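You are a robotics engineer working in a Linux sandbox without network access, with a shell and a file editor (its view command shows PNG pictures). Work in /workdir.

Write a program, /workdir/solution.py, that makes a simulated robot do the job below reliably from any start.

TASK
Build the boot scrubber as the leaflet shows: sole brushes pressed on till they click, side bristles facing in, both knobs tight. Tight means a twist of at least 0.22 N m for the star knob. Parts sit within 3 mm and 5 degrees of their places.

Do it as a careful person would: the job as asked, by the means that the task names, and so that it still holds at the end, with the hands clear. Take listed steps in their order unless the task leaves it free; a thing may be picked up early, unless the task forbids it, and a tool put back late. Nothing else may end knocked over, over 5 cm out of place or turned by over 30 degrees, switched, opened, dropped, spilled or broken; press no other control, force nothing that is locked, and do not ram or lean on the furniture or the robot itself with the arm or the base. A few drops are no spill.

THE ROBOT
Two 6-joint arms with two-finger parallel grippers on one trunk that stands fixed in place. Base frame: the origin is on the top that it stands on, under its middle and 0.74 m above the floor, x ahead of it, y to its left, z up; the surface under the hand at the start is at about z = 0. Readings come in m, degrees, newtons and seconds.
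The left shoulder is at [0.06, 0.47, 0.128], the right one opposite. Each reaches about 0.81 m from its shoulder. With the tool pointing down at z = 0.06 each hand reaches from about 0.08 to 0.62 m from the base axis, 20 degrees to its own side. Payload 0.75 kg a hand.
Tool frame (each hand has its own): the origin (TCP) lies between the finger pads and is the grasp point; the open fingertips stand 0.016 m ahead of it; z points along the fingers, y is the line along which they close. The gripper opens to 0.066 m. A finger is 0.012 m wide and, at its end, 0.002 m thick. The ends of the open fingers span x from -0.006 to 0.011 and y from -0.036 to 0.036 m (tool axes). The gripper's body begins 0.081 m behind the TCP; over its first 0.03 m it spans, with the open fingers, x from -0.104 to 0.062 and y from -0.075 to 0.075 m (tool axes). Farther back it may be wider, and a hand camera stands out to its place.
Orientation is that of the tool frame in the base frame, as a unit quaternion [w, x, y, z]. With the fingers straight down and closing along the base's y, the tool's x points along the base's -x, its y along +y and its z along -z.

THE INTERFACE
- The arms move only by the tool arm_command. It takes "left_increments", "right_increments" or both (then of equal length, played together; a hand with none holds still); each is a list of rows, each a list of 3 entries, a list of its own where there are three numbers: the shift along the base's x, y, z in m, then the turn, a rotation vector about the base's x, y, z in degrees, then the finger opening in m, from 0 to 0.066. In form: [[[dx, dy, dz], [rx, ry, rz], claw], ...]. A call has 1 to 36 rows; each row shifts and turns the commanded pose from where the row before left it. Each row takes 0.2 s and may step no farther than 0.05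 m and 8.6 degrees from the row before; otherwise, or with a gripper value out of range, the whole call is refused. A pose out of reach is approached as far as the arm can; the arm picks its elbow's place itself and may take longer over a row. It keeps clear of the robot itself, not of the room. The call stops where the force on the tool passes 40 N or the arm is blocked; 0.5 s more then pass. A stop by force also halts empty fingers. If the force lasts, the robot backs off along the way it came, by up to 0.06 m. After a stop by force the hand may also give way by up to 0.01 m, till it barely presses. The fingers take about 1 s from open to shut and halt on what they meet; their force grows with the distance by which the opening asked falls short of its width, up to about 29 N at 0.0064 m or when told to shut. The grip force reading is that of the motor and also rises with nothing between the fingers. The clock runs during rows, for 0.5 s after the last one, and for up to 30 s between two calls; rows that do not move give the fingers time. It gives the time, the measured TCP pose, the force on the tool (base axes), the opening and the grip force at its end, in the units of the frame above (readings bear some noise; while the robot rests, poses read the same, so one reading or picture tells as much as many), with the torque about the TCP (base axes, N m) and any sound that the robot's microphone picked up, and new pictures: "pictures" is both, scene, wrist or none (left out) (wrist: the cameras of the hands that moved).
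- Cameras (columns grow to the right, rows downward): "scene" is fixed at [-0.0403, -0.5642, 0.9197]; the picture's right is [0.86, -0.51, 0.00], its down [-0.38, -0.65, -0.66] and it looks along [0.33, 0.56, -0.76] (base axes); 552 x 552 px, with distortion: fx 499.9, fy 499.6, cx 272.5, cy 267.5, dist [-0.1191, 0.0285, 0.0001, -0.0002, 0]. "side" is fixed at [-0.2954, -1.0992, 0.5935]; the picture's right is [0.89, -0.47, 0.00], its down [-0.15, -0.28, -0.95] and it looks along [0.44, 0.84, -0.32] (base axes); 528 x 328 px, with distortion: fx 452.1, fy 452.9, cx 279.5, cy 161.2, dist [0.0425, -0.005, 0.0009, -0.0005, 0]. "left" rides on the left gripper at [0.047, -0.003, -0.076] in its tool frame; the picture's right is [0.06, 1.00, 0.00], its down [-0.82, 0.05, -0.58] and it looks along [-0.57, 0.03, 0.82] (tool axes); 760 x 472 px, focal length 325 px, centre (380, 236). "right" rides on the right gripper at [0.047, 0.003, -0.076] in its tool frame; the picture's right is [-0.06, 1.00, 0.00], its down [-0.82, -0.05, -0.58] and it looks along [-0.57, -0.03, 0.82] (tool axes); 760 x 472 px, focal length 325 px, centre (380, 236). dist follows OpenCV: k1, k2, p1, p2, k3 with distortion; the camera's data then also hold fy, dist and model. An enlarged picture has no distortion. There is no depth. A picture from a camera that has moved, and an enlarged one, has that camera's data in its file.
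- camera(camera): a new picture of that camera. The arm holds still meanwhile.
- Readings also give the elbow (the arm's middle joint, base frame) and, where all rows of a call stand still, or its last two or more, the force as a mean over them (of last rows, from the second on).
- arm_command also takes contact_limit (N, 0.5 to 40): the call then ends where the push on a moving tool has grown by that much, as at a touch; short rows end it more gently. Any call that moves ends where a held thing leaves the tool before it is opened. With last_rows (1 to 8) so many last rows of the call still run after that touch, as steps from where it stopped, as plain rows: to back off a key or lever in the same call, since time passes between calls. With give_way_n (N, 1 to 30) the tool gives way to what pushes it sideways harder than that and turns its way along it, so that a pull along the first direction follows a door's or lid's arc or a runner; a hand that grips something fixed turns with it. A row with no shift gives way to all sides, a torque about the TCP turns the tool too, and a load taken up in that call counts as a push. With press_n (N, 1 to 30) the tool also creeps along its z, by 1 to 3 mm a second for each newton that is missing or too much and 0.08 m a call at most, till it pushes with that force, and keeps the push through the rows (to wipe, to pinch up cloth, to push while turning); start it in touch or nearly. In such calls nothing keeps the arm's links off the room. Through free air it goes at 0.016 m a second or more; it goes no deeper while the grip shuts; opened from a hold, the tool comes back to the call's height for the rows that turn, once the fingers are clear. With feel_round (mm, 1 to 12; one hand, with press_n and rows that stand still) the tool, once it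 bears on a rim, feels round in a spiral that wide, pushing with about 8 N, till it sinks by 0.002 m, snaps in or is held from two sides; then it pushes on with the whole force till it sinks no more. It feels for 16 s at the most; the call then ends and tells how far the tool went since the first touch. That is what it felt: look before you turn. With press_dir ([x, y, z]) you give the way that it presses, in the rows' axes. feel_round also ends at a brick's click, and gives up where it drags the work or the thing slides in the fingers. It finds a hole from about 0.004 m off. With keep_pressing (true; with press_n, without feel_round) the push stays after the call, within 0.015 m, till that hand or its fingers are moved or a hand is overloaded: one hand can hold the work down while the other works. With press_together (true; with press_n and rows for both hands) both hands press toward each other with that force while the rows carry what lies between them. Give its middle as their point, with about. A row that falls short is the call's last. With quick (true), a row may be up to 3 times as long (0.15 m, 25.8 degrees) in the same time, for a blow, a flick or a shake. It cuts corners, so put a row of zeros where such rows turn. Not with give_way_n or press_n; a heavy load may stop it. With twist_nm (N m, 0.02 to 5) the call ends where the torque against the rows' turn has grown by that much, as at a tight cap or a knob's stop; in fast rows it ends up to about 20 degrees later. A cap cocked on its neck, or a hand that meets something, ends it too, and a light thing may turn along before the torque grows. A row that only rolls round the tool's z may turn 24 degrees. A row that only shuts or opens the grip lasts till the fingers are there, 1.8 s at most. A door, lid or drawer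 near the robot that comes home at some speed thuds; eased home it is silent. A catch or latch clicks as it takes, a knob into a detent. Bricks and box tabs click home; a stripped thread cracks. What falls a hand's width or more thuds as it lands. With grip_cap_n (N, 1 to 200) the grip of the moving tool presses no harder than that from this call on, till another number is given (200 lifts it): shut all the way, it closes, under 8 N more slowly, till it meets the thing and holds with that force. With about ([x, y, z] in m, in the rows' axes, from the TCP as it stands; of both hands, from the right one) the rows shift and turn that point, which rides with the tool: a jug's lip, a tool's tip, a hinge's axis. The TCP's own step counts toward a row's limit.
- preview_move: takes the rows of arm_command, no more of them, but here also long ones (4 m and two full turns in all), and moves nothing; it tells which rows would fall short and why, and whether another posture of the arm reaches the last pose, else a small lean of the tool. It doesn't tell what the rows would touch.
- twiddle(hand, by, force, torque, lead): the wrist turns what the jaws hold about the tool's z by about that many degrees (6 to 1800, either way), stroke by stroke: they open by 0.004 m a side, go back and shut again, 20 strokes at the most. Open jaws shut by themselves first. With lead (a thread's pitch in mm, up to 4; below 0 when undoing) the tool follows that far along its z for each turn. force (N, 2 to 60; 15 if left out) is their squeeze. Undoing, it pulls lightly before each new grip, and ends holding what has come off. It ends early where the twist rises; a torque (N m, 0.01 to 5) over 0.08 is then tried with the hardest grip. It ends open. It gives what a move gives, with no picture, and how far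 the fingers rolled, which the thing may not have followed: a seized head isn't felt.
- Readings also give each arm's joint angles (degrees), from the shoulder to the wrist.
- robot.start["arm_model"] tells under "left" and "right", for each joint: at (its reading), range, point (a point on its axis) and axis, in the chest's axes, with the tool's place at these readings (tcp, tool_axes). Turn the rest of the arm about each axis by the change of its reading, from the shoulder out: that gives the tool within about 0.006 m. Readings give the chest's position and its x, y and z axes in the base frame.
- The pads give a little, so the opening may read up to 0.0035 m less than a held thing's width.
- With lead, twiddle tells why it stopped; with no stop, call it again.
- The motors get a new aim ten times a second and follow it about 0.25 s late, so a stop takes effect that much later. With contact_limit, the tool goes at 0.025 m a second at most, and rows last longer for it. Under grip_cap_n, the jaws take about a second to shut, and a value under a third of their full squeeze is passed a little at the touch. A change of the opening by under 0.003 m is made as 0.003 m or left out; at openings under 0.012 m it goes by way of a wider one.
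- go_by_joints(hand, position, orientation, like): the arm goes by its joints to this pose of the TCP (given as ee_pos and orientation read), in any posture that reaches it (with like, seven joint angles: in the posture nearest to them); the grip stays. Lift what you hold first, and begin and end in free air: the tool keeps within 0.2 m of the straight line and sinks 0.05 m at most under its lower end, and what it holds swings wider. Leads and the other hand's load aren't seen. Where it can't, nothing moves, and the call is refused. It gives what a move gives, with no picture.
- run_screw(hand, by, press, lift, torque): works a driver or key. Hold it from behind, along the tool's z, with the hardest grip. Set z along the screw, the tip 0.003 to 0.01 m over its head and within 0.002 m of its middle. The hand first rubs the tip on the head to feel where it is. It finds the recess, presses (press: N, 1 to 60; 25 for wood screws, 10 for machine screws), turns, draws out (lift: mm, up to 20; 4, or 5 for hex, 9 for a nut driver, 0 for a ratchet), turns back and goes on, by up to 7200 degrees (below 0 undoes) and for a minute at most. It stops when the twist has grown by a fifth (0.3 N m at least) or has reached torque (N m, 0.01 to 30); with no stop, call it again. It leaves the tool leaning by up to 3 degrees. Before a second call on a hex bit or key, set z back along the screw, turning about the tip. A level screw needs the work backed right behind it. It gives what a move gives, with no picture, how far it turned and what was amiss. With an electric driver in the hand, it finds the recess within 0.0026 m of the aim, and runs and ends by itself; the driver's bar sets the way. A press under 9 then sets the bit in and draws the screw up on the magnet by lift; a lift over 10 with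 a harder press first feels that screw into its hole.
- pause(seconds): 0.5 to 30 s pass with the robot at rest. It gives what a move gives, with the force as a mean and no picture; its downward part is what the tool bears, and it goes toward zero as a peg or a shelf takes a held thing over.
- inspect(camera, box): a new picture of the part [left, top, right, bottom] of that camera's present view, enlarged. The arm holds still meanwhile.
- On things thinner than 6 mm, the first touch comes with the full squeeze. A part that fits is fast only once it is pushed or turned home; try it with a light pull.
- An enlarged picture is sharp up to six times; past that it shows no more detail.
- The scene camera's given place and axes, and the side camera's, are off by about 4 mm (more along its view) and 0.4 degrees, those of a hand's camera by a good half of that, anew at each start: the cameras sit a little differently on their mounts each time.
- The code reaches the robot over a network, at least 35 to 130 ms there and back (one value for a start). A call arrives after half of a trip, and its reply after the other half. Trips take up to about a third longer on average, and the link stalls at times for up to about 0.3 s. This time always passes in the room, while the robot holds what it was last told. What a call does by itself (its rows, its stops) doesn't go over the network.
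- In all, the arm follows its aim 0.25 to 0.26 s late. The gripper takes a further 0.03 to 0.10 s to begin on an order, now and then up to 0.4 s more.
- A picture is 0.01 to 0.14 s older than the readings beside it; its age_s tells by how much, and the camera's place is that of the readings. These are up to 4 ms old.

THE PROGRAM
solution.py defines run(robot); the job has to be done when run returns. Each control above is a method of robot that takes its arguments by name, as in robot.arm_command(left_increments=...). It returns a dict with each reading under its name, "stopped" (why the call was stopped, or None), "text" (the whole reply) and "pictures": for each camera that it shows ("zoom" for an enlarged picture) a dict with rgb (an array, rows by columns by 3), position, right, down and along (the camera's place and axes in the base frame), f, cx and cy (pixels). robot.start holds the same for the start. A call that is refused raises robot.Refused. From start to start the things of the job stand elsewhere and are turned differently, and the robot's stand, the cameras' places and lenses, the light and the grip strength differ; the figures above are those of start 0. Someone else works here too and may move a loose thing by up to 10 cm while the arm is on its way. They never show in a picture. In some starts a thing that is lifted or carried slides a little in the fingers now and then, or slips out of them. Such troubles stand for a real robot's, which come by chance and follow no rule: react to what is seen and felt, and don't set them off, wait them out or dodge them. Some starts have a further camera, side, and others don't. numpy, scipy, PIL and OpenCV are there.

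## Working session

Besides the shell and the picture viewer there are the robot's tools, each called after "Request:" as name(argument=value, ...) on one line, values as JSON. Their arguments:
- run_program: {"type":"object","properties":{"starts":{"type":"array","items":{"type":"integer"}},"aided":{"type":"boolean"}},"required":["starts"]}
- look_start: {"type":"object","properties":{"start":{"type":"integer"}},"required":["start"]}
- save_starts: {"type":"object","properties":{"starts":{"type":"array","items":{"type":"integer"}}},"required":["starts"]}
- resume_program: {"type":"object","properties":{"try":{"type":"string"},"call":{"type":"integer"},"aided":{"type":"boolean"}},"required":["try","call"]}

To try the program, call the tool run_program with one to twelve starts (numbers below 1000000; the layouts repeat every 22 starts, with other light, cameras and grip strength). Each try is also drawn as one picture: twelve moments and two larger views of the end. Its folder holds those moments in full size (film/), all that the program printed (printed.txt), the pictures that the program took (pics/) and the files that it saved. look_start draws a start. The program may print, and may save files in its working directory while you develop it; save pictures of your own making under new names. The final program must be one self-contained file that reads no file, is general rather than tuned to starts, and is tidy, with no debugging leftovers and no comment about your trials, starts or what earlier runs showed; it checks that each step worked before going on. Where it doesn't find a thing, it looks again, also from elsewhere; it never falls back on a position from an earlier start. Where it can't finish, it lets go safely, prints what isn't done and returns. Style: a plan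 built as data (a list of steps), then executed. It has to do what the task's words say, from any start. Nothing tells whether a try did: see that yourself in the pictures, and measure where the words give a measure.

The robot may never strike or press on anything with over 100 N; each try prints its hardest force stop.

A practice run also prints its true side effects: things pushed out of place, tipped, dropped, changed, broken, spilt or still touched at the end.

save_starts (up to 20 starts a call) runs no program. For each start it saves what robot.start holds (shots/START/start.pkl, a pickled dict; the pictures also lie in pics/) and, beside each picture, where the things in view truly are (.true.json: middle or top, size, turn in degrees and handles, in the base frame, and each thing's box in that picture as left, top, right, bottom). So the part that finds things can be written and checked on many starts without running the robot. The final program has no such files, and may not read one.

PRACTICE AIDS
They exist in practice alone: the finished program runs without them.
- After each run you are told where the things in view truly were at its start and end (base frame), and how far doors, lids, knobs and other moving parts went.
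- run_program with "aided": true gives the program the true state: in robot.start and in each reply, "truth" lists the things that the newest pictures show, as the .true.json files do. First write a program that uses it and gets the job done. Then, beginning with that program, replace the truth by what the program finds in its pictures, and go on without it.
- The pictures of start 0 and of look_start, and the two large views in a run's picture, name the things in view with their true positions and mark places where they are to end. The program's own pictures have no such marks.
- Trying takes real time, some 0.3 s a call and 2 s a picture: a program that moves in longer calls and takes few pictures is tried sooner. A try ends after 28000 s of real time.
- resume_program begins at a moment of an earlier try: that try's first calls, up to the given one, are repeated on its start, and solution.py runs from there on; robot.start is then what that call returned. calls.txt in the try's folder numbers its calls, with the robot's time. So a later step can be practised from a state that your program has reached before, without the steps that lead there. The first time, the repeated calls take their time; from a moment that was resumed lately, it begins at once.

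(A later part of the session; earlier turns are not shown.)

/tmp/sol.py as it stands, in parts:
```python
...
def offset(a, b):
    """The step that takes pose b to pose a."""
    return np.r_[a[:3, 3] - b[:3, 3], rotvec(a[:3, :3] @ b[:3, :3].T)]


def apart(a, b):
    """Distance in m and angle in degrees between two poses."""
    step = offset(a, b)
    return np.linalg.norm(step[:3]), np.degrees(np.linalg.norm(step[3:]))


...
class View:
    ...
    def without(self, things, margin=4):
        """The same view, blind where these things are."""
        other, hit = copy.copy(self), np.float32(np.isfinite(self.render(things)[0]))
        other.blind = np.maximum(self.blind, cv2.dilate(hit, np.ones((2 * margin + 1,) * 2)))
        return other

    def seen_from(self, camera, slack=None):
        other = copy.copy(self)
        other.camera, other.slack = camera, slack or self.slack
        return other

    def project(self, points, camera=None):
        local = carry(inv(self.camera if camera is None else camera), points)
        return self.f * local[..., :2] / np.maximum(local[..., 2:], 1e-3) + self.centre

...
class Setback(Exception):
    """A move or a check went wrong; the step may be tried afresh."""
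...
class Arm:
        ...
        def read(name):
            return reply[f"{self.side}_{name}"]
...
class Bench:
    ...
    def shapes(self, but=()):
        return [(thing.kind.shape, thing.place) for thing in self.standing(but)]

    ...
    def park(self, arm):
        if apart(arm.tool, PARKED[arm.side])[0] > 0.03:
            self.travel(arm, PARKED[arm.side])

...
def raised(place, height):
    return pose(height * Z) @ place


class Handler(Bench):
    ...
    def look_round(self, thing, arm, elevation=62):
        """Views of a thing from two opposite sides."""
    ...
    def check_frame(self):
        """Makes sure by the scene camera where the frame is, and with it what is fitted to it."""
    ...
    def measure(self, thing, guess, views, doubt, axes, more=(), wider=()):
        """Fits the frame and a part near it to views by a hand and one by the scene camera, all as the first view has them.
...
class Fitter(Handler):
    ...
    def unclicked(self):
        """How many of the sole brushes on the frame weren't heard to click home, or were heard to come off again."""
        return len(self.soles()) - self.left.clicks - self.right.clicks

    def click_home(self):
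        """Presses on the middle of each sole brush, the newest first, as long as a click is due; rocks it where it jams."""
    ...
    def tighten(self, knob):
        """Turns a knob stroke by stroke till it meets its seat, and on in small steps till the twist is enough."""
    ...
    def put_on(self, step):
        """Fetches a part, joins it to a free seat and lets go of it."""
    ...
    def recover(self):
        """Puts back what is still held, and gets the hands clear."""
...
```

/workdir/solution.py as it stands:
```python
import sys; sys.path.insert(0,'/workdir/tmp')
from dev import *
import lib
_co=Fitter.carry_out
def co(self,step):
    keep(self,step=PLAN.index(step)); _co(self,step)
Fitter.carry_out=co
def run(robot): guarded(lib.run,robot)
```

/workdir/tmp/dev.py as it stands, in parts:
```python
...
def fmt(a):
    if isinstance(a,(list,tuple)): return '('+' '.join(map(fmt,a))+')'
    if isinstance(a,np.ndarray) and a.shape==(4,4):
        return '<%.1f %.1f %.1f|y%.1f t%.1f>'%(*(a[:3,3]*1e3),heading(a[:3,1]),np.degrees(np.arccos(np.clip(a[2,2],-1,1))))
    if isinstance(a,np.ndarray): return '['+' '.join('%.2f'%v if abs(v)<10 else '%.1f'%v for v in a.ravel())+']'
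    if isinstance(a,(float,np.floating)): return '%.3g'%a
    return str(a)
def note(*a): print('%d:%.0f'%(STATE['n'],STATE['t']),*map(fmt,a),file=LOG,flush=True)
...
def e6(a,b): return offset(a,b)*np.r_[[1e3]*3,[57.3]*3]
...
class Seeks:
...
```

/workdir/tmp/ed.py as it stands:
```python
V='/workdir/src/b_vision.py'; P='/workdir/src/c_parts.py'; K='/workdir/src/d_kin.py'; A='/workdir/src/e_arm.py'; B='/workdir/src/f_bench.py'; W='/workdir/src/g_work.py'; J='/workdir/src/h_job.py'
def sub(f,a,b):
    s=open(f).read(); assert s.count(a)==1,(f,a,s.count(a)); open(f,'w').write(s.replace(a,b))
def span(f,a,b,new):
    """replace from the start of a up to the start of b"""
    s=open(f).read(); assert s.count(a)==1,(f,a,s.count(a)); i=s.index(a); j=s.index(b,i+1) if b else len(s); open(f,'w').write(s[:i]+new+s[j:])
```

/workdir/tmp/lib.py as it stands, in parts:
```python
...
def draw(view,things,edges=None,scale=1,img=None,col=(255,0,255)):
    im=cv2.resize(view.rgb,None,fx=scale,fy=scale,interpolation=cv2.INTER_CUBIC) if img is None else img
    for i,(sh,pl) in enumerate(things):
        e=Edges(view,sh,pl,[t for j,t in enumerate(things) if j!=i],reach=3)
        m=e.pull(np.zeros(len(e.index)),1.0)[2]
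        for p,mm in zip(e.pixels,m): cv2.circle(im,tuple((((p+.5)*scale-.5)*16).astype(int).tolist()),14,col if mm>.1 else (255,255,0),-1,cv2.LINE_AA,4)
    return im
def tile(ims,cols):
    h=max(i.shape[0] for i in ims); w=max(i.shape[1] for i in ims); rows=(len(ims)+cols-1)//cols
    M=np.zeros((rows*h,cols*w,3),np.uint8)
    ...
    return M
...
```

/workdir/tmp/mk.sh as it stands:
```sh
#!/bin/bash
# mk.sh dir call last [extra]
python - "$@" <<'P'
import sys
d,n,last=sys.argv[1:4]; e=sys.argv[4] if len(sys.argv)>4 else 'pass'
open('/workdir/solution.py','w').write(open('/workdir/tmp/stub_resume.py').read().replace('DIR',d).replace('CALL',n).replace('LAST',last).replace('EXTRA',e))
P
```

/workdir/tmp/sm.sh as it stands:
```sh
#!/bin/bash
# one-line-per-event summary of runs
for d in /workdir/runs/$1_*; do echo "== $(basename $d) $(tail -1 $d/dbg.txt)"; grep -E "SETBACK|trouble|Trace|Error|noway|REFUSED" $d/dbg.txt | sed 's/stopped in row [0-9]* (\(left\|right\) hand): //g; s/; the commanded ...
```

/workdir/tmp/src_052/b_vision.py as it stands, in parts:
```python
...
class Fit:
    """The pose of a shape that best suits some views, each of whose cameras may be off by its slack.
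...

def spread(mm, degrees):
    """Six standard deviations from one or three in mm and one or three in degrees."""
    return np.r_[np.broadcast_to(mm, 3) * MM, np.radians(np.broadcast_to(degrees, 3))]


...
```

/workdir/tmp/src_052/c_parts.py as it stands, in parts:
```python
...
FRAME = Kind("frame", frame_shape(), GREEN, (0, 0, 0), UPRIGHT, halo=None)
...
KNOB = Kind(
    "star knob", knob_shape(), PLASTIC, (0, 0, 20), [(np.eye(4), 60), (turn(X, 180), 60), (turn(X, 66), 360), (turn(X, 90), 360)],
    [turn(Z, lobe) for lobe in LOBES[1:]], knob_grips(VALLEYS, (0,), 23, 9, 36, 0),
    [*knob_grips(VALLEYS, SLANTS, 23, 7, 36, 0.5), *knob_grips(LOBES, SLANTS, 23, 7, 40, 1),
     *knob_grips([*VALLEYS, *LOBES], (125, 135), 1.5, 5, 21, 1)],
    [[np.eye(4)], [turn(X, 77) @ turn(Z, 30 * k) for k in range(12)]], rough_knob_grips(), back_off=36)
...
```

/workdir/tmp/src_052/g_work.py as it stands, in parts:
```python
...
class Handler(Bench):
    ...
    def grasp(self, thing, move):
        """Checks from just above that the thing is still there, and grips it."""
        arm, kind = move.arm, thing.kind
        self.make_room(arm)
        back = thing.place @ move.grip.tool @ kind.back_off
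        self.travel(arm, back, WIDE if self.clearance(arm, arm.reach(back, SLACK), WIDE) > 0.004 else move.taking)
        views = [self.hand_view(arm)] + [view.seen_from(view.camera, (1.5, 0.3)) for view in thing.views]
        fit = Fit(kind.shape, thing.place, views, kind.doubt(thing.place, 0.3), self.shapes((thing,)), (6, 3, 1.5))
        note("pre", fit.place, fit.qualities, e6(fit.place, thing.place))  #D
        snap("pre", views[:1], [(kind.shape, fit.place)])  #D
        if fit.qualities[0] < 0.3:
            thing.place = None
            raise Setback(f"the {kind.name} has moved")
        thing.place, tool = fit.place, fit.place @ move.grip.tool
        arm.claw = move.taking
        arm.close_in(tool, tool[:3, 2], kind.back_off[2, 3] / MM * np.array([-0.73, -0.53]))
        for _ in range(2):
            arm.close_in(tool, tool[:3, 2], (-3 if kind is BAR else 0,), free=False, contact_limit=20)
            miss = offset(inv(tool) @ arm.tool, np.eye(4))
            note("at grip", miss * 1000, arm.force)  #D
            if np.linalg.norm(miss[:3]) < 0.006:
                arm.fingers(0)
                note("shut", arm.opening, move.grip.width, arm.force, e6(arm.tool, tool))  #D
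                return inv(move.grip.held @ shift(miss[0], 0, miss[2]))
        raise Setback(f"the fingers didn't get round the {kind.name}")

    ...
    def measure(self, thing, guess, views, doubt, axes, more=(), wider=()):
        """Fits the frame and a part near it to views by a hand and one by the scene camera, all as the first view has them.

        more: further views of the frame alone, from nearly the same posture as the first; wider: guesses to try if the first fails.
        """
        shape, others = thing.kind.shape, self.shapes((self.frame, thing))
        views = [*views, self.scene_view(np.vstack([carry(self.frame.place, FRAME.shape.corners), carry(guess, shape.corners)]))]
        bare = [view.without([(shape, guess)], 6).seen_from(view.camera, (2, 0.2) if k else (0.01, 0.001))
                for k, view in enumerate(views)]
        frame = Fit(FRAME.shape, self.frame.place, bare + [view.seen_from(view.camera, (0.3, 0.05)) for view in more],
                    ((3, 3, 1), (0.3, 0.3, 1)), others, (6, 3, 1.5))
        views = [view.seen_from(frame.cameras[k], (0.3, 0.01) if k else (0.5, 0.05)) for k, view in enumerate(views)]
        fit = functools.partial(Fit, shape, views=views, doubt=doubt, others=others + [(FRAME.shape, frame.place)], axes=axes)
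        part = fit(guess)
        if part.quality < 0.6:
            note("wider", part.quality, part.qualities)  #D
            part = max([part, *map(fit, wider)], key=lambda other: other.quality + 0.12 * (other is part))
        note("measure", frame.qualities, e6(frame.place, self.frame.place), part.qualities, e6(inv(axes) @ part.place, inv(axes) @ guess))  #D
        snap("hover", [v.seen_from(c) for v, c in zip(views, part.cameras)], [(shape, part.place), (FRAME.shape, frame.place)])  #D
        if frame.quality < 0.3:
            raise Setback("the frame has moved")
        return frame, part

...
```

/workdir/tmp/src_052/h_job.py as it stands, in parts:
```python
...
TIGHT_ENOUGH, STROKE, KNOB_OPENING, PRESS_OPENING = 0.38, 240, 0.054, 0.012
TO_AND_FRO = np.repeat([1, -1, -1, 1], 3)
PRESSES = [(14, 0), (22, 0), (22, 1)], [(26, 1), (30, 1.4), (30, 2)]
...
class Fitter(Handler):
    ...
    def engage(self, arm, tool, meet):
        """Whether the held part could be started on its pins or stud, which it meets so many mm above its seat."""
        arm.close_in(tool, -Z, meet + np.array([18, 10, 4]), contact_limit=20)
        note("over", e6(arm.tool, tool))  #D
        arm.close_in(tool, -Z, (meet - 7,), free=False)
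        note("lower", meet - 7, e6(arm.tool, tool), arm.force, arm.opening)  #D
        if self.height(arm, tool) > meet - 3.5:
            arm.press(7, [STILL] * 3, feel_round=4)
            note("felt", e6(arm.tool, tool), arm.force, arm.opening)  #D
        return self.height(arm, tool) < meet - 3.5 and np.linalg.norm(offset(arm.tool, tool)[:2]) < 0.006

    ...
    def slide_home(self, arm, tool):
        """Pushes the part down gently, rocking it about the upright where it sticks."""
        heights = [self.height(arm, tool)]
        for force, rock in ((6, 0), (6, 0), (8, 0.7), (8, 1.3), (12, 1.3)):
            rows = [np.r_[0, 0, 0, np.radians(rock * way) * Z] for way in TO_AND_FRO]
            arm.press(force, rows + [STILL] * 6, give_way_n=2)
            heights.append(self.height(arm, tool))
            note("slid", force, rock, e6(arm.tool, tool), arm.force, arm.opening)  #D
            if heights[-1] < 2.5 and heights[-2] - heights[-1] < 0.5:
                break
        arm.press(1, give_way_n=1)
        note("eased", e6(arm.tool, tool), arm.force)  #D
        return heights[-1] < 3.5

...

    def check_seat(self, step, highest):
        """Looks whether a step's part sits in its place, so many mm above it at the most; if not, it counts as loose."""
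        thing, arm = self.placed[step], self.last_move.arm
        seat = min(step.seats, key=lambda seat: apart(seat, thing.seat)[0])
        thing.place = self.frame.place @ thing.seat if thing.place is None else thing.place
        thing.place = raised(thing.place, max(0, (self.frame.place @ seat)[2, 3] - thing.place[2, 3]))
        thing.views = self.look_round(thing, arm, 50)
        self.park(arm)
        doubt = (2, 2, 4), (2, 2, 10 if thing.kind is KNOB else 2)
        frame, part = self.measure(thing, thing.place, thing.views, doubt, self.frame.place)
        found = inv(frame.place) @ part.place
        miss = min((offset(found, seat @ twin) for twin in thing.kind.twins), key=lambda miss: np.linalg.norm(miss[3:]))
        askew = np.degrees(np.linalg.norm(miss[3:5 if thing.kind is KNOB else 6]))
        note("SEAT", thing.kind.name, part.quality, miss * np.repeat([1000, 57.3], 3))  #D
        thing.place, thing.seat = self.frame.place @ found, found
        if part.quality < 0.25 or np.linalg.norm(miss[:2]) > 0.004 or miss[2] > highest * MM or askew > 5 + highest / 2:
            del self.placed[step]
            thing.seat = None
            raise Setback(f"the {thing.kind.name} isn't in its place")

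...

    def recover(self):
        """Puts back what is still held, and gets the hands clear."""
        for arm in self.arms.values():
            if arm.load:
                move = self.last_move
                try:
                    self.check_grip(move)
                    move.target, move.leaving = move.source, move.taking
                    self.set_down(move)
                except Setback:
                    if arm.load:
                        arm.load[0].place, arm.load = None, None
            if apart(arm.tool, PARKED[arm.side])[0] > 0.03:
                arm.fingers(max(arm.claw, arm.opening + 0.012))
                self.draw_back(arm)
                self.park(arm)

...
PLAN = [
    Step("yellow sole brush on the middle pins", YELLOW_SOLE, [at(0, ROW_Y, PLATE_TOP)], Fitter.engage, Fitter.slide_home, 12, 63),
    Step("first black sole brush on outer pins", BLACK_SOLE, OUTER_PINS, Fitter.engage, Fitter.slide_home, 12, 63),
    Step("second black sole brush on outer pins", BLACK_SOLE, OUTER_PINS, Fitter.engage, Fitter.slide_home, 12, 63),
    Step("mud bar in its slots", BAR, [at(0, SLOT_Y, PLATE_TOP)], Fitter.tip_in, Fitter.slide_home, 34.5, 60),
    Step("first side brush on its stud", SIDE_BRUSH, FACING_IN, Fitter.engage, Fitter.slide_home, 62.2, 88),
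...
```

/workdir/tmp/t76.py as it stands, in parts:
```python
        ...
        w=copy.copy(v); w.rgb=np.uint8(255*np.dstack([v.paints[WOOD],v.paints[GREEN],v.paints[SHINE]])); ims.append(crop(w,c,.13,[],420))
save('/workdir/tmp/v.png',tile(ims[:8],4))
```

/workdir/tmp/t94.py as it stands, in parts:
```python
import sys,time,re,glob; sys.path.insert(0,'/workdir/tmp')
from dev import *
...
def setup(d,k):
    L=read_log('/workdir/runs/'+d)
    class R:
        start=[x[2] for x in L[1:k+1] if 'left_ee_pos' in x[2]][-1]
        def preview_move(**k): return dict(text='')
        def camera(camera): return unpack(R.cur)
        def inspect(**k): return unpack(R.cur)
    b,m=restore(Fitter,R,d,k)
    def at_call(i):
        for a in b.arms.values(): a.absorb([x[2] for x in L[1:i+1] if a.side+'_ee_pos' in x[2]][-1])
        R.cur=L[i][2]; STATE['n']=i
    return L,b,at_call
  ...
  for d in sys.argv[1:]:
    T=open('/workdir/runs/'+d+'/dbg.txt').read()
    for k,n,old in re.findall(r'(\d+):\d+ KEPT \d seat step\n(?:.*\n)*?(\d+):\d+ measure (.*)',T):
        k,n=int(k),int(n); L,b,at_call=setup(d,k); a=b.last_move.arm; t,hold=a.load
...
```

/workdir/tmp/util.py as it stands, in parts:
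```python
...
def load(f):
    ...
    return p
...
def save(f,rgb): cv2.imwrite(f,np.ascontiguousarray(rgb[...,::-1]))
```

```bash
cd /workdir/tmp; cat > e1.py <<'E'
from ed import *
sub(W,"""        views = [view.seen_from(frame.cameras[k], (0.3, 0.01) if k else (0.5, 0.05)) for k, view in enumerate(views)]
""","""        views = [view.seen_from(frame.cameras[k], (2, 0.15) if frame.qualities[k] < 0.3 else (0.3, 0.01) if k else (0.5, 0.05))
                 for k, view in enumerate(views)]
""")
sub(J,"np.linalg.norm(offset(arm.tool, tool)[:2]) < 0.006","np.linalg.norm(offset(arm.tool, tool)[:2]) < 0.009")
sub(J,"""((6, 0), (6, 0), (8, 0.7), (8, 1.3), (12, 1.3)):""","""((6, 0), (6, 0), (8, 0.7), (8, 1.3), *[(12, 1.3)] * 4):""")
sub(J,"if heights[-1] < 2.5 and heights[-2] - heights[-1] < 0.5:","if heights[-2] - heights[-1] < 0.5 and (heights[-1] < 2.5 or force > 10):")
span(J,"    def check_seat(self, step, highest):","    def recover(self):",'''    def misses(self, step, elevation):
        """How far a step's part is seen to be from its place: sideways and up in mm, and askew in degrees."""
        thing, arm = self.placed[step], self.last_move.arm
        seat = min(step.seats, key=lambda seat: apart(seat, thing.seat)[0])
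        thing.place = self.frame.place @ thing.seat if thing.place is None else thing.place
        thing.place = raised(thing.place, max(0, (self.frame.place @ seat)[2, 3] - thing.place[2, 3]))
        thing.views = self.look_round(thing, arm, elevation)
        self.park(arm)
        doubt = (2, 2, 4), (2, 2, 10 if thing.kind is KNOB else 2)
        frame, part = self.measure(thing, thing.place, thing.views, doubt, self.frame.place)
        found = inv(frame.place) @ part.place
        miss = min((offset(found, seat @ twin) for twin in thing.kind.twins), key=lambda miss: np.linalg.norm(miss[3:]))
        note("SEAT", thing.kind.name, part.quality, miss * np.repeat([1000, 57.3], 3))  #D
        if part.quality < 0.25:
            return np.full(3, np.inf)
        thing.place, thing.seat = self.frame.place @ found, found
        askew = np.linalg.norm(miss[3:5 if thing.kind is KNOB else 6])
        return np.array([np.linalg.norm(miss[:2]) / MM, miss[2] / MM, np.degrees(askew)])

    def check_seat(self, step, limits):
        """Looks, twice if need be, whether a step's part is in its place. If not, it counts as loose, save a knob on its stud."""
        thing = self.placed[step]
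        for elevation in (50, 68):
            misses = self.misses(step, elevation)
            if (misses < limits).all():
                return
        if thing.kind is not KNOB or (misses > ON_THE_STUD).any():
            del self.placed[step]
            thing.seat = None
        raise Setback(f"the {thing.kind.name} isn't in its place")

    def carry_out(self, step):
        self.check_frame()
        if step not in self.placed:
            self.put_on(step)
        if step.kind is KNOB:
            self.check_seat(step, ON_THE_STUD)
            self.tighten(self.placed[step])
        self.click_home()
        self.check_seat(step, IN_PLACE)
        if self.unclicked() > 0:
            raise Setback("a sole brush hasn't clicked home")
        self.placed[step].views = []

''')
sub(J,"TO_AND_FRO = np.repeat","IN_PLACE, ON_THE_STUD = (4, 4, 7), (11, 18, 15)\nTO_AND_FRO = np.repeat")
E
python e1.py; cat lib.py | head -20
cat > t101.py <<'E'
"""replay seat checks with the present measure()"""
import sys,re; sys.path.insert(0,'/workdir/tmp')
from t94 import *
for d in sys.argv[1:]:
    T=open('/workdir/runs/'+d+'/dbg.txt').read(); S=Seeks(d); ns=sorted(S.raw)
    ks=sorted(int(k) for k in re.findall(r'(\d+):\d+ KEPT \d seat step',T))
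    for n,q,name,old in re.findall(r'(\d+):\d+ measure \((.*?)\).*\n\d+:\d+ SEAT (\D+) [\d.]+ (.*)',T):
        n=int(n); q=[float(v) for v in q.split()]
        if min(q)>=0.3: continue
        k=min([int(x) for x in re.findall(r'(\d+):\d+ KEPT',T) if int(x)>=n],default=None)
        if k is None: continue
        L,b,at_call=setup(d,k); i=ns.index(n); views=[S.view(m) for m in ns[i-len(q)+1:i]]
        c=[t for t in b.parts if t.kind.name==name and t.place is not None]
        t=min(c,key=lambda t:sum(np.linalg.norm(v.project(t.middle)-v.centre) for v in views))
        at_call(n); dev.LOG=io.StringIO(); b.scene_view=lambda p:S.view(n)
        f,p=b.measure(t,t.place,views,((2,2,4),(2,2,10 if t.kind is KNOB else 2)),b.frame.place)
        found=inv(f.place)@p.place
        miss=min((offset(found,s@tw) for st in PLAN if st.kind is t.kind for s in st.seats for tw in t.kind.twins),key=lambda m:np.linalg.norm(m*np.r_[[50]*3,[1]*3]))
        print(d,n,name,q,old,'->',fmt(miss*np.repeat([1e3,57.3],3)),flush=True)
E
ls ../runs | grep -E "^05[0-2]_|^04[67]_" | xargs -P 2 -n 3 python t101.py 2>&1 | cut -c1-200
```

```text
import sys,glob; sys.path.insert(0,'/workdir/tmp')
from util import *
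for _f in sorted(glob.glob(__import__('os').environ.get('SRC','/workdir/src')+'/*.py')): exec(compile(open(_f).read(),_f,'exec'))
def campose(p):
    return pose(p['position'],Rotation.from_matrix(camR(p)).as_matrix())
def draw(view,things,edges=None,scale=1,img=None,col=(255,0,255)):
    im=cv2.resize(view.rgb,None,fx=scale,fy=scale,interpolation=cv2.INTER_CUBIC) if img is None else img
    for i,(sh,pl) in enumerate(things):
        e=Edges(view,sh,pl,[t for j,t in enumerate(things) if j!=i],reach=3)
        m=e.pull(np.zeros(len(e.index)),1.0)[2]
        for p,mm in zip(e.pixels,m): cv2.circle(im,tuple((((p+.5)*scale-.5)*16).astype(int).tolist()),14,col if mm>.1 else (255,255,0),-1,cv2.LINE_AA,4)
    return im
def tile(ims,cols):
    h=max(i.shape[0] for i in ims); w=max(i.shape[1] for i in ims); rows=(len(ims)+cols-1)//cols
    M=np.zeros((rows*h,cols*w,3),np.uint8)
    for k,i in enumerate(ims): M[(k//cols)*h:(k//cols)*h+i.shape[0],(k%cols)*w:(k%cols)*w+i.shape[1]]=i
    return M
def fitcam(v,things,reaches=(40,20,10,5,4)):
    for reach in reaches:
        es=[Edges(v,sh,pl,[t for j,t in enumerate(things) if j!=i],reach=reach) for i,(sh,pl) in enumerate(things)]
046_start105 669 star knob [0.171, 0.89, 0.656] [-0.07 -0.03 6.93 -0.34 -0.86 -20.2] -> [1.26 -1.32 5.09 -0.24 -1.03 -20.0]
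046_start90 570 star knob [0.0, 0.93, 0.791] [-0.84 0.74 6.28 0.29 0.09 -10.3] -> [-1.52 1.55 5.52 0.24 0.20 -10.2]
046_start106 546 star knob [0.0, 0.841, 0.603] [0.56 1.16 6.72 -0.37 -0.38 0.69] -> [0.94 1.08 6.71 -0.36 -0.35 0.72]
047_start111 545 star knob [0.0, 0.952, 0.631] [-0.53 0.57 6.62 -0.10 0.19 -18.9] -> [-1.41 1.89 5.29 0.01 0.37 -18.9]
046_start88 417 side brush [0.731, 0.264, 0.787] [0.21 -0.85 2.56 -0.11 -0.12 0.05] -> [-0.35 -0.52 1.20 -0.21 -0.16 0.05]
046_start88 591 star knob [0.0, 0.946, 0.89] [-0.83 0.70 6.64 0.45 -0.28 0.49] -> [-1.24 1.46 5.99 0.26 -0.31 0.64]
047_start113 545 star knob [0.0, 0.915, 0.892] [-0.01 -0.77 7.37 -1.24 -0.89 -20.6] -> [-1.06 0.81 5.25 -0.65 -0.16 -20.6]
047_start121 612 star knob [0.0, 0.918, 0.79] [-0.15 -0.29 6.89 -0.44 -0.75 -9.74] -> [-1.14 0.54 5.39 -0.32 -0.42 -9.65]
050_start114 447 side brush [0.805, 0.188, 0.74] [-0.79 -0.72 1.30 0.00 0.02 0.07] -> [-0.62 -0.33 1.03 -0.05 0.01 0.03]
050_start118 590 star knob [0.0, 0.951, 0.843] [-0.99 0.60 6.13 0.59 -0.12 0.03] -> [-1.74 1.54 5.07 0.44 -0.07 0.05]
050_start114 676 star knob [0.0, 0.908, 0.728] [-1.10 0.47 5.49 -0.17 0.25 -19.6] -> [-1.71 1.51 4.45 -0.10 0.54 -19.5]
050_start120 593 star knob [0.0, 0.92, 0.661] [0.64 -0.87 7.30 0.06 -0.19 -19.7] -> [-0.98 0.78 5.36 0.35 0.19 -19.6]
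050_start115 499 star knob [0.0, 0.955, 0.598] [-0.55 0.56 6.66 0.16 0.31 -19.3] -> [-1.36 1.76 5.45 0.16 0.47 -19.3]
050_start122 548 star knob [0.15, 0.891, 0.572] [0.55 0.32 7.38 -0.18 -0.20 -9.14] -> [0.99 0.60 7.19 -0.16 -0.10 -9.06]
051_start124 565 star knob [0.0, 0.948, 0.668] [-0.41 0.51 6.59 0.05 -0.01 0.39] -> [-1.83 2.30 4.75 0.12 0.17 0.37]
051_start125 551 star knob [0.0, 0.904, 0.529] [0.57 -0.16 7.35 -0.40 -0.20 -0.51] -> [1.10 0.20 6.54 -0.48 0.08 -0.40]
052_start130 582 star knob [0.0, 0.947, 0.638] [-0.45 0.66 6.66 -0.14 0.15 -19.7] -> [-1.34 1.50 5.72 -0.06 0.44 -19.8]
052_start147 577 star knob [0.0, 0.861, 0.617] [0.93 -0.33 6.61 0.02 -0.03 0.32] -> [1.24 -0.23 6.43 -0.13 0.07 0.27]
052_start132 686 star knob [0.0, 0.93, 0.605] [-1.34 0.63 5.69 0.03 0.42 -9.26] -> [-1.70 1.52 5.11 0.04 0.54 -9.14]
052_start139 812 star knob [0.125, 0.56, 0.772] [0.61 5.28 10.1 -0.01 0.07 20.4] -> [0.71 5.49 10.7 0.02 -0.05 20.4]
```

```bash
cd /workdir/tmp; cat > t102.py <<'E'
import sys,re; sys.path.insert(0,'/workdir/tmp')
from t94 import *
d='052_start139'; n=812; S=Seeks(d); ns=sorted(S.raw)
L,b,at_call=setup(d,812); i=ns.index(n); views=[S.view(m) for m in ns[i-2:i+1]]
t=[t for t in b.parts if t.kind is KNOB and not t.fitted][0]
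shape=t.kind.shape; others=b.shapes((b.frame,t)); guess=t.place
bare=[view.without([(shape, guess)], 6).seen_from(view.camera, (2, 0.2) if k else (0.01, 0.001)) for k, view in enumerate(views)]
f=Fit(FRAME.shape,b.frame.place,bare,((3,3,1),(.3,.3,1)),others,(6,3,1.5))
print(f.qualities,[fmt(e6(c,v.camera)) for c,v in zip(f.cameras,views)],fmt(e6(f.place,b.frame.place)),[len(e.index) for e in f.edges])
for v in bare:
    g=Fit(FRAME.shape,b.frame.place,[v.seen_from(v.camera,(.01,.001))],((5,5,1),(.3,.3,1)),others,(14,8,4,2,1.5)); print(g.quality,fmt(e6(g.place,b.frame.place)))
ims=[draw(v.seen_from(c),[(FRAME.shape,f.place)]+others) for v,c in zip(views[:2],f.cameras)]
save('/workdir/tmp/v.png',tile(ims,2))
E
python t102.py
```

```text
[np.float64(0.12472282536825029), np.float64(0.5597586107076228), np.float64(0.7724574577520693)] ['[0.00 0.00 0.00 0.00 -0.00 -0.00]', '[-1.53 -0.71 1.82 -0.21 0.09 0.05]', '[-1.11 -2.32 1.16 0.04 -0.02 0.03]'] [-1.66 -1.52 -0.81 -0.00 -0.02 0.02] [64, 399, 519]
0.36815217312755205 [-1.58 -7.54 0.34 -0.06 -0.07 0.14]
0.8063005534960891 [-0.22 -5.24 -1.21 0.63 -0.07 0.07]
0.7505502401220279 [-0.70 -1.29 -2.32 -0.10 0.04 -0.01]
```

View /workdir/tmp/v.png

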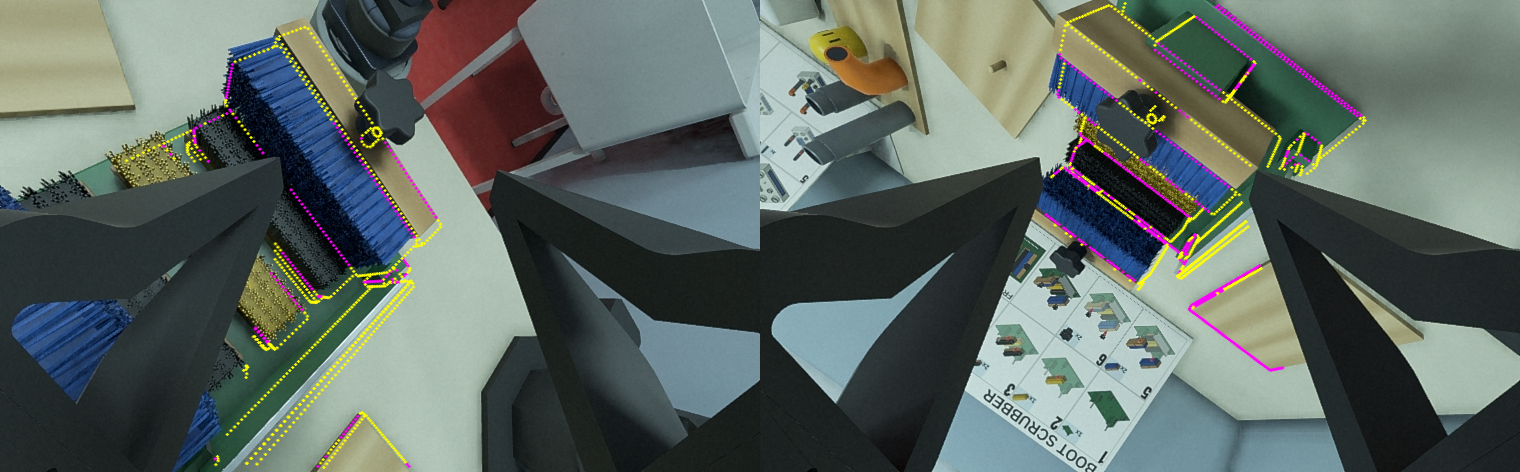

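```bash
cd /workdir/tmp; cat > e2.py <<'E'
from ed import *
sub(W,"""        views = [view.seen_from(frame.cameras[k], (2, 0.15) if frame.qualities[k] < 0.3 else (0.3, 0.01) if k else (0.5, 0.05))
                 for k, view in enumerate(views)]
""","""        views = [view.seen_from(frame.cameras[k], (0.3, 0.01) if k else (0.5, 0.05)) for k, view in enumerate(views)]
""")
E
python e2.py
cat > t103.py <<'E'
"""frame fit in measure(): old reaches against wider ones"""
import sys,re; sys.path.insert(0,'/workdir/tmp')
from t94 import *
for d in sys.argv[1:]:
    T=open('/workdir/runs/'+d+'/dbg.txt').read(); S=Seeks(d); ns=sorted(S.raw); count=0
    for n,q,name,old in re.findall(r'(\d+):\d+ measure \((.*?)\).*\n\d+:\d+ SEAT (\D+) [\d.]+ (.*)',T):
        n=int(n); q=[float(v) for v in q.split()]
        k=min([int(x) for x in re.findall(r'(\d+):\d+ KEPT',T) if int(x)>=n],default=None)
        if k is None: continue
        L,b,at_call=setup(d,k); i=ns.index(n); views=[S.view(m) for m in ns[i-len(q)+1:i+1]]
        c=[t for t in b.parts if t.kind.name==name and t.place is not None]
        t=min(c,key=lambda t:sum(np.linalg.norm(v.project(t.middle)-v.centre) for v in views[:-1]))
        others=b.shapes((b.frame,t))
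        bare=[view.without([(t.kind.shape, t.place)], 6).seen_from(view.camera, (2, 0.2) if k else (0.01, 0.001)) for k, view in enumerate(views)]
        f,g=(Fit(FRAME.shape,b.frame.place,bare,((3,3,1),(.3,.3,1)),others,r) for r in ((6,3,1.5),(11,6,3,1.5)))
        count+=1
        if np.abs(np.subtract(f.qualities,g.qualities)).max()>.05 or apart(f.place,g.place)[0]>.001: print(d,n,name,fmt(f.qualities),fmt(g.qualities),fmt(e6(g.place,f.place)[:3]),flush=True)
    print(d,count,flush=True)
E
time (ls ../runs | grep -E "^05[0-2]_" | xargs -P 2 -n 3 python t103.py 2>&1 | cut -c1-200)
```

```text
050_start114 534 side brush (0.754 0.772) (0.758 0.7) [-0.01 -0.03 0.02]
050_start114 570 star knob (0.813 0.646 0.76) (0.813 0.649 0.672) [0.00 -0.07 0.03]
050_start120 450 star knob (0.722 0.689 0.686) (0.722 0.764 0.631) [-0.01 -0.18 -0.05]
050_start120 515 star knob (0.818 0.712 0.682) (0.813 0.693 0.626) [-0.01 0.05 0.02]
050_start120 9
050_start114 9
050_start122 405 side brush (0.677 0.568 0.561) (0.67 0.758 0.563) [-0.06 0.00 -0.03]
050_start115 395 star knob (0.791 0.618 0.699) (0.799 0.64 0.625) [0.02 -0.18 0.21]
050_start115 461 star knob (0.851 0.366 0.645) (0.848 0.362 0.706) [0.00 0.01 -0.01]
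050_start115 9
050_start122 548 star knob (0.149 0.891 0.572) (0.241 0.843 0.565) [-0.24 0.37 0.15]
050_start122 9
050_start118 9
051_start123 9
051_start129 372 side brush (0.836 0.903 0.481) (0.711 0.906 0.437) [0.35 0.18 1.53]
051_start129 409 star knob (0.83 0.609 0.455) (0.829 0.609 0.6) [0.02 0.01 -0.02]
051_start129 475 star knob (0.906 0.874 0.497) (0.906 0.86 0.43) [0.29 0.00 -0.58]
051_start124 9
051_start129 513 star knob (0.519 0.885 0.455) (0.466 0.908 0.57) [-0.06 -1.10 -0.31]
051_start129 9
052_start130 437 star knob (0.658 0.737 0.66) (0.638 0.737 0.625) [1.53 1.57 2.16]
052_start130 502 star knob (0.717 0.489 0.654) (0.748 0.409 0.613) [2.73 1.04 3.15]
051_start125 551 star knob (0 0.903 0.536) (0 0.893 0.709) [0.06 0.33 -0.06]
051_start125 9
052_start130 9
052_start131 295 mud bar (0.503 0.698 0.593) (0.701 0.696 0.598) [0.03 -0.87 -0.04]
052_start131 335 side brush (0.811 0.728 0.521) (0.811 0.728 0.623) [0.04 0.01 0.01]
051_start126 472 star knob (0.83 0.708 0.546) (0.829 0.585 0.56) [0.00 -0.00 -0.01]
052_start131 412 star knob (0.778 0.596 0.655) (0.775 0.596 0.739) [-0.01 -0.00 -0.03]
052_start131 478 star knob (0.906 0.869 0.605) (0.906 0.874 0.715) [0.08 0.00 -0.15]
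051_start126 9
052_start131 9
052_start132 9
052_start139 215 black sole brush (0.784 0.785 0.643) (0.784 0.785 0.7) [0.00 0.02 -0.01]
052_start139 673 side brush (0.866 0.897 0.788) (0.866 0.894 0.712) [0.05 0.00 0.04]
052_start139 710 star knob (0.597 0.891 0.824) (0.819 0.891 0.789) [-0.41 -0.20 -0.28]
052_start139 776 star knob (0.893 0.623 0.819) (0.895 0.743 0.798) [-0.13 -0.05 -0.59]
052_start139 812 star knob (0.125 0.56 0.772) (0.358 0.756 0.778) [-0.32 -6.16 0.86]
052_start139 9
052_start147 9
real	0m51.153s
user	1m17.717s
sys	0m4.154s
```

```bash
cd /workdir/tmp; cat > e3.py <<'E'
from ed import *
sub(V,'''def spread(mm, degrees):''','''def close_fit(shape, guess, views, doubt, others):
    """The fit from a good guess; one that looks farther for its edges is taken only if it is plainly better."""
    near, far = (Fit(shape, guess, views, doubt, others, reaches) for reaches in ((6, 3, 1.5), (11, 6, 3, 1.5)))
    return far if far.quality > near.quality + 0.04 else near


def spread(mm, degrees):''')
sub(W,"""        frame = Fit(FRAME.shape, self.frame.place, bare + [view.seen_from(view.camera, (0.3, 0.05)) for view in more],
                    ((3, 3, 1), (0.3, 0.3, 1)), others, (6, 3, 1.5))
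""","""        frame = close_fit(FRAME.shape, self.frame.place, bare + [view.seen_from(view.camera, (0.3, 0.05)) for view in more],
                          ((3, 3, 1), (0.3, 0.3, 1)), others)
""")
sub(W,"fit = Fit(kind.shape, thing.place, views, kind.doubt(thing.place, 0.3), self.shapes((thing,)), (6, 3, 1.5))","fit = close_fit(kind.shape, thing.place, views, kind.doubt(thing.place, 0.3), self.shapes((thing,)))")
E
python e3.py; python t101.py 052_start139 | cut -c1-200; cd ..; cat tmp/stub_resume.py; tmp/mk.sh 052_start139 790 7 "b.join(b.last_move, m['seat'], PLAN[7])"
```

```text
052_start139 812 star knob [0.125, 0.56, 0.772] [0.61 5.28 10.1 -0.01 0.07 20.4] -> [-0.60 -0.14 7.79 0.07 0.08 20.4]
import sys; sys.path.insert(0,'/workdir/tmp')
from dev import *
D,N='DIR',CALL
def go(robot):
    b,m=restore(Fitter,robot,D,N); k=m['step']
    b.left.clicks=len(b.soles())-b.right.clicks
    EXTRA
    while k<len(PLAN) and k<=LAST and b.persist(b.carry_out,PLAN[k]): print('Done',k); k+=1
def run(robot): guarded(go,robot)
```

Request:
resume_program(try="052_start139", call=790)

```text
start 139: the program ran to its end; ended at 1877 s after 2 calls; force stops 0; side effects: none; picture: runs/053_start139/film.png
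truly, at the start (base frame, m): scrubber frame middle [0.216, 0.093, 0.061], turned 180.0 degrees; mud bar middle [0.433, 0.009, 0.038], turned -79.0 degrees; blue side brush middle [0.292, -0.1, 0.033], turned 58.0 degrees; blue side brush middle [0.232, -0.186, 0.033], turned -111.0 degrees; black sole brush middle [0.472, 0.492, 0.017], turned 105.0 degrees; yellow sole brush middle [0.492, 0.344, 0.017], turned 177.0 degrees; black sole brush middle [0.244, 0.386, 0.025], turned 73.0 degrees; star knob middle [0.36, 0.347, 0.023], turned -72.0 degrees; star knob middle [0.293, 0.285, 0.023], turned -149.0 degrees; sole brush board middle [0.334, 0.346, 0.004], turned -91.0 degrees; yellow glove cap middle [0.4, -0.385, 0.036], turned -90.0 degrees; blower unit middle [0.316, -0.6, 0.043], turned -90.0 degrees; blue filter cover middle [0.26, -0.348, 0.022], turned -90.0 degrees; orange boot nozzle middle [0.383, -0.311, 0.048], turned -90.0 degrees; short tube middle [0.475, -0.385, 0.052], turned -90.0 degrees; long tube middle [0.475, -0.311, 0.082], turned -90.0 degrees
truly, at the end (base frame, m): scrubber frame middle [0.216, 0.093, 0.061], turned 180.0 degrees; mud bar middle [0.217, 0.181, 0.038], turned 180.0 degrees; blue side brush middle [0.132, 0.075, 0.085], turned 180.0 degrees; blue side brush middle [0.301, 0.074, 0.085], turned 0.0 degrees; black sole brush middle [0.266, 0.075, 0.031], turned 180.0 degrees; yellow sole brush middle [0.216, 0.075, 0.031], turned 0.0 degrees; black sole brush middle [0.166, 0.075, 0.031], turned 0.0 degrees; star knob middle [0.316, 0.075, 0.124], turned -133.0 degrees; star knob middle [0.241, 0.243, 0.019], turned -147.0 degrees; air filter middle [0.26, -0.892, 0.019], turned 0.0 degrees; sole brush board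 middle [0.334, 0.346, 0.004], turned -91.0 degrees; bar holder middle [0.432, 0.009, 0.011], turned -78.0 degrees; handle board middle [0.26, -1.08, 0.074], turned 0.0 degrees; side brush board middle [0.248, -0.147, 0.015], turned -110.0 degrees; long green panel middle [0.26, -1.12, 0.029], turned 0.0 degrees; orange boot nozzle middle [0.383, -0.889, 0.048], turned -90.0 degrees
CRASH k("the part isn't held as it should be")
lib.Setback: the part isn't held as it should be
```

```bash
cd /workdir; cut -c1-220 runs/053_start139/dbg.txt | head -30; sed -n 855,861p runs/052_start139/dbg.txt | cut -c1-200
```

```text
791:0 frame 0.796 [-0.01 0.27 -0.03 0.02 -0.01 -0.00]
792:1877    ! arm_command stopped in row 6 (left hand): the held thing left the tool; the commanded pose is now the measured one heard: thud | stopped in row 6 (left hand): the held thing left the tool; the commanded pos
792:1877 trouble the left arm was stopped: stopped in row 6 (left hand): the held thing left the tool; the commanded pose is now the measured one
792:1877 Traceback (most recent call last):
  File "/workdir/tmp/dev.py", line 85, in guarded
    try: f(Rec(robot))
         ~^^^^^^^^^^^^
  File "solution.py", line 7, in go
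    b.join(b.last_move, m['seat'], PLAN[7])
    ~~~~~~^^^^^^^^^^^^^^^^^^^^^^^^^^^^^^^^^
  File "/workdir/src/h_job.py", line 216, in join
    self.check_grip(move)
    ~~~~~~~~~~~~~~~^^^^^^
  File "/workdir/src/g_work.py", line 288, in check_grip
    raise Setback("the part isn't held as it should be")
lib.Setback: the part isn't held as it should be

792:1877 real 5.38 cpu 2.01
790:1874 lifted 0.0344 [-0.30 0.70 -2.90]
790:1874 KEPT 7 seat step
791:1874 frame 0.79 [-0.04 0.21 -0.03 0.02 -0.01 -0.01]
796:1880 measure (0.839 0.752 0.847) [-2.46 -6.40 0.78 -0.15 0.02 -0.10] (0.81 0.653) [2.18 -0.07 1.93 0.85 5.11 0.27]
799:1886 over [-0.16 -1.34 20.5 -0.29 -0.11 -0.15]
800:1888 lower 6 [1.49 -0.10 7.18 -0.06 -0.25 -0.14] [1.80 1.10 11.4] 0.0344
801:1891 started 40 [1.30 -0.72 6.12 3.40 0.39 -38.7] [1.80 0.70 10.3] 0.128
```

```bash
cd /workdir; tmp/mk.sh 052_start139 776 7
```

```text
(no output)
```

Request:
resume_program(try="052_start139", call=776)

```text
start 139: the program ran to its end; ended at 2164 s after 119 calls; force stops 0; side effects: none; picture: runs/054_start139/film.png
truly, at the start (base frame, m): scrubber frame middle [0.216, 0.093, 0.061], turned 180.0 degrees; mud bar middle [0.433, 0.009, 0.038], turned -79.0 degrees; blue side brush middle [0.292, -0.1, 0.033], turned 58.0 degrees; blue side brush middle [0.232, -0.186, 0.033], turned -111.0 degrees; black sole brush middle [0.472, 0.492, 0.017], turned 105.0 degrees; yellow sole brush middle [0.492, 0.344, 0.017], turned 177.0 degrees; black sole brush middle [0.244, 0.386, 0.025], turned 73.0 degrees; star knob middle [0.36, 0.347, 0.023], turned -72.0 degrees; star knob middle [0.293, 0.285, 0.023], turned -149.0 degrees; sole brush board middle [0.334, 0.346, 0.004], turned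 -91.0 degrees; yellow glove cap middle [0.4, -0.385, 0.036], turned -90.0 degrees; blower unit middle [0.316, -0.6, 0.043], turned -90.0 degrees; blue filter cover middle [0.26, -0.348, 0.022], turned -90.0 degrees; orange boot nozzle middle [0.383, -0.311, 0.048], turned -90.0 degrees; short tube middle [0.475, -0.385, 0.052], turned -90.0 degrees; long tube middle [0.475, -0.311, 0.082], turned -90.0 degrees
truly, at the end (base frame, m): scrubber frame middle [0.216, 0.093, 0.061], turned 180.0 degrees; mud bar middle [0.217, 0.181, 0.038], turned 180.0 degrees; blue side brush middle [0.132, 0.075, 0.085], turned 179.0 degrees; blue side brush middle [0.301, 0.074, 0.085], turned 0.0 degrees; black sole brush middle [0.266, 0.075, 0.031], turned 180.0 degrees; yellow sole brush middle [0.216, 0.075, 0.031], turned 0.0 degrees; black sole brush middle [0.166, 0.075, 0.031], turned 0.0 degrees; star knob middle [0.316, 0.075, 0.124], turned -133.0 degrees; star knob middle [0.116, 0.075, 0.124], turned 169.0 degrees; sole brush board middle [0.334, 0.346, 0.004], turned -90.0 degrees; air filter middle [0.26, -0.892, 0.019], turned 0.0 degrees; handle board middle [0.26, -1.08, 0.074], turned 0.0 degrees; long green panel middle [0.26, -1.12, 0.029], turned 0.0 degrees; orange boot nozzle middle [0.383, -0.889, 0.048], turned -90.0 degrees; filter board middle [0.36, -0.852, 0.012], turned -90.0 degrees; yellow glove cap middle [0.4, -0.815, 0.036], turned -90.0 degrees
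Done 7
```

```bash
cd /workdir; tmp/sm.sh 054; grep -E "SEAT|measure| pre " runs/054_start139/dbg.txt | cut -c1-190; rm -rf tmp/src_054; cp -r src tmp/src_054; cat tmp/build.py; python tmp/build.py; wc -l solution.py; python -m pyflakes solution.py 2>/dev/null | head; python -c "import ast;ast.parse(open('solution.py').read())"
```

```text
== 054_start139 895:2164 real 359 cpu 11.1
786:1872 pre <287.8 283.8 7.3|y121.5 t1.8> (0.783 0.742 0.885) [-0.77 -0.54 -0.46 0.08 -0.10 0.19]
797:1888 measure (0.202 0.7 0.597) [-2.04 -6.00 0.36 -0.11 0.04 0.06] (0.823 0.707) [1.58 -0.01 1.91 0.11 2.99 0.15]
814:1925 measure (0.438 0.795 0.743) [-2.78 -6.29 -0.84 -0.11 0.01 0.00] (0.704 0.724 0.733) [-0.05 -0.66 -0.53 -3.41 1.47 -0.36]
814:1925 SEAT star knob 0.775 [-0.56 0.41 7.38 -0.61 0.14 -0.01]
816:1931 pre <115.3 73.3 116.4|y30.2 t0.6> (0.856 0.749 0.739) [-1.96 -5.84 -0.21 -0.33 -0.19 0.15]
881:2136    ! arm_command stopped in row 11 (left hand): the torque grew by the amount asked; the commanded pose is now the measured one stopped in row 11 (left hand): the torque grew by the
895:2164 measure (0.328 0.774 0.805) [-2.10 -7.51 0.11 -0.08 0.04 -0.06] (0.645 0.758 0.779) [0.02 1.27 -6.72 0.80 -0.31 2.66]
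895:2164 SEAT star knob 0.789 [-0.64 0.27 0.25 0.01 0.17 -10.5]
import glob,re,subprocess,sys
head='''"""Builds the boot scrubber.

The frame and the parts are found by fitting their shapes to the cameras' pictures; the arms are calibrated on the frame.
PLAN, at the end, lists the steps. Each step fetches a part, turns it over if need be, joins it and checks the result.
"""
'''
text=head+''.join(open(f).read() for f in sorted(glob.glob('/workdir/src/*.py')))
lines=[l for l in text.split('\n') if not l.rstrip().endswith('#D')]
out='\n'.join(lines)
open(sys.argv[1] if len(sys.argv)>1 else '/workdir/solution.py','w').write(out)
compile(out,'solution','exec')
for w in r"note\( keep\( snap\( sys\. fmt\( e6\( \.force open\(".split():
    for i,l in enumerate(lines):
        if re.search(r'(?<![a-z_])'+w,l): print('LEFT',i+1,l)
print(len(lines),'lines; longest',max(map(len,lines)), sum(len(l)>140 for l in lines))
2048 lines; longest 138 0
2047 solution.py
```

```bash
cd /workdir; cp solution.py tmp/solution_055.py; grep -c "" solution.py; grep -n -E "note\(|#D|import " solution.py | head -20
```

```text
2047
6:import contextlib
7:import copy
8:import functools
9:import itertools
11:import cv2
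12:import numpy as np
13:from scipy.optimize import least_squares
14:from scipy.sparse.csgraph import dijkstra
15:from scipy.spatial.transform import Rotation
```

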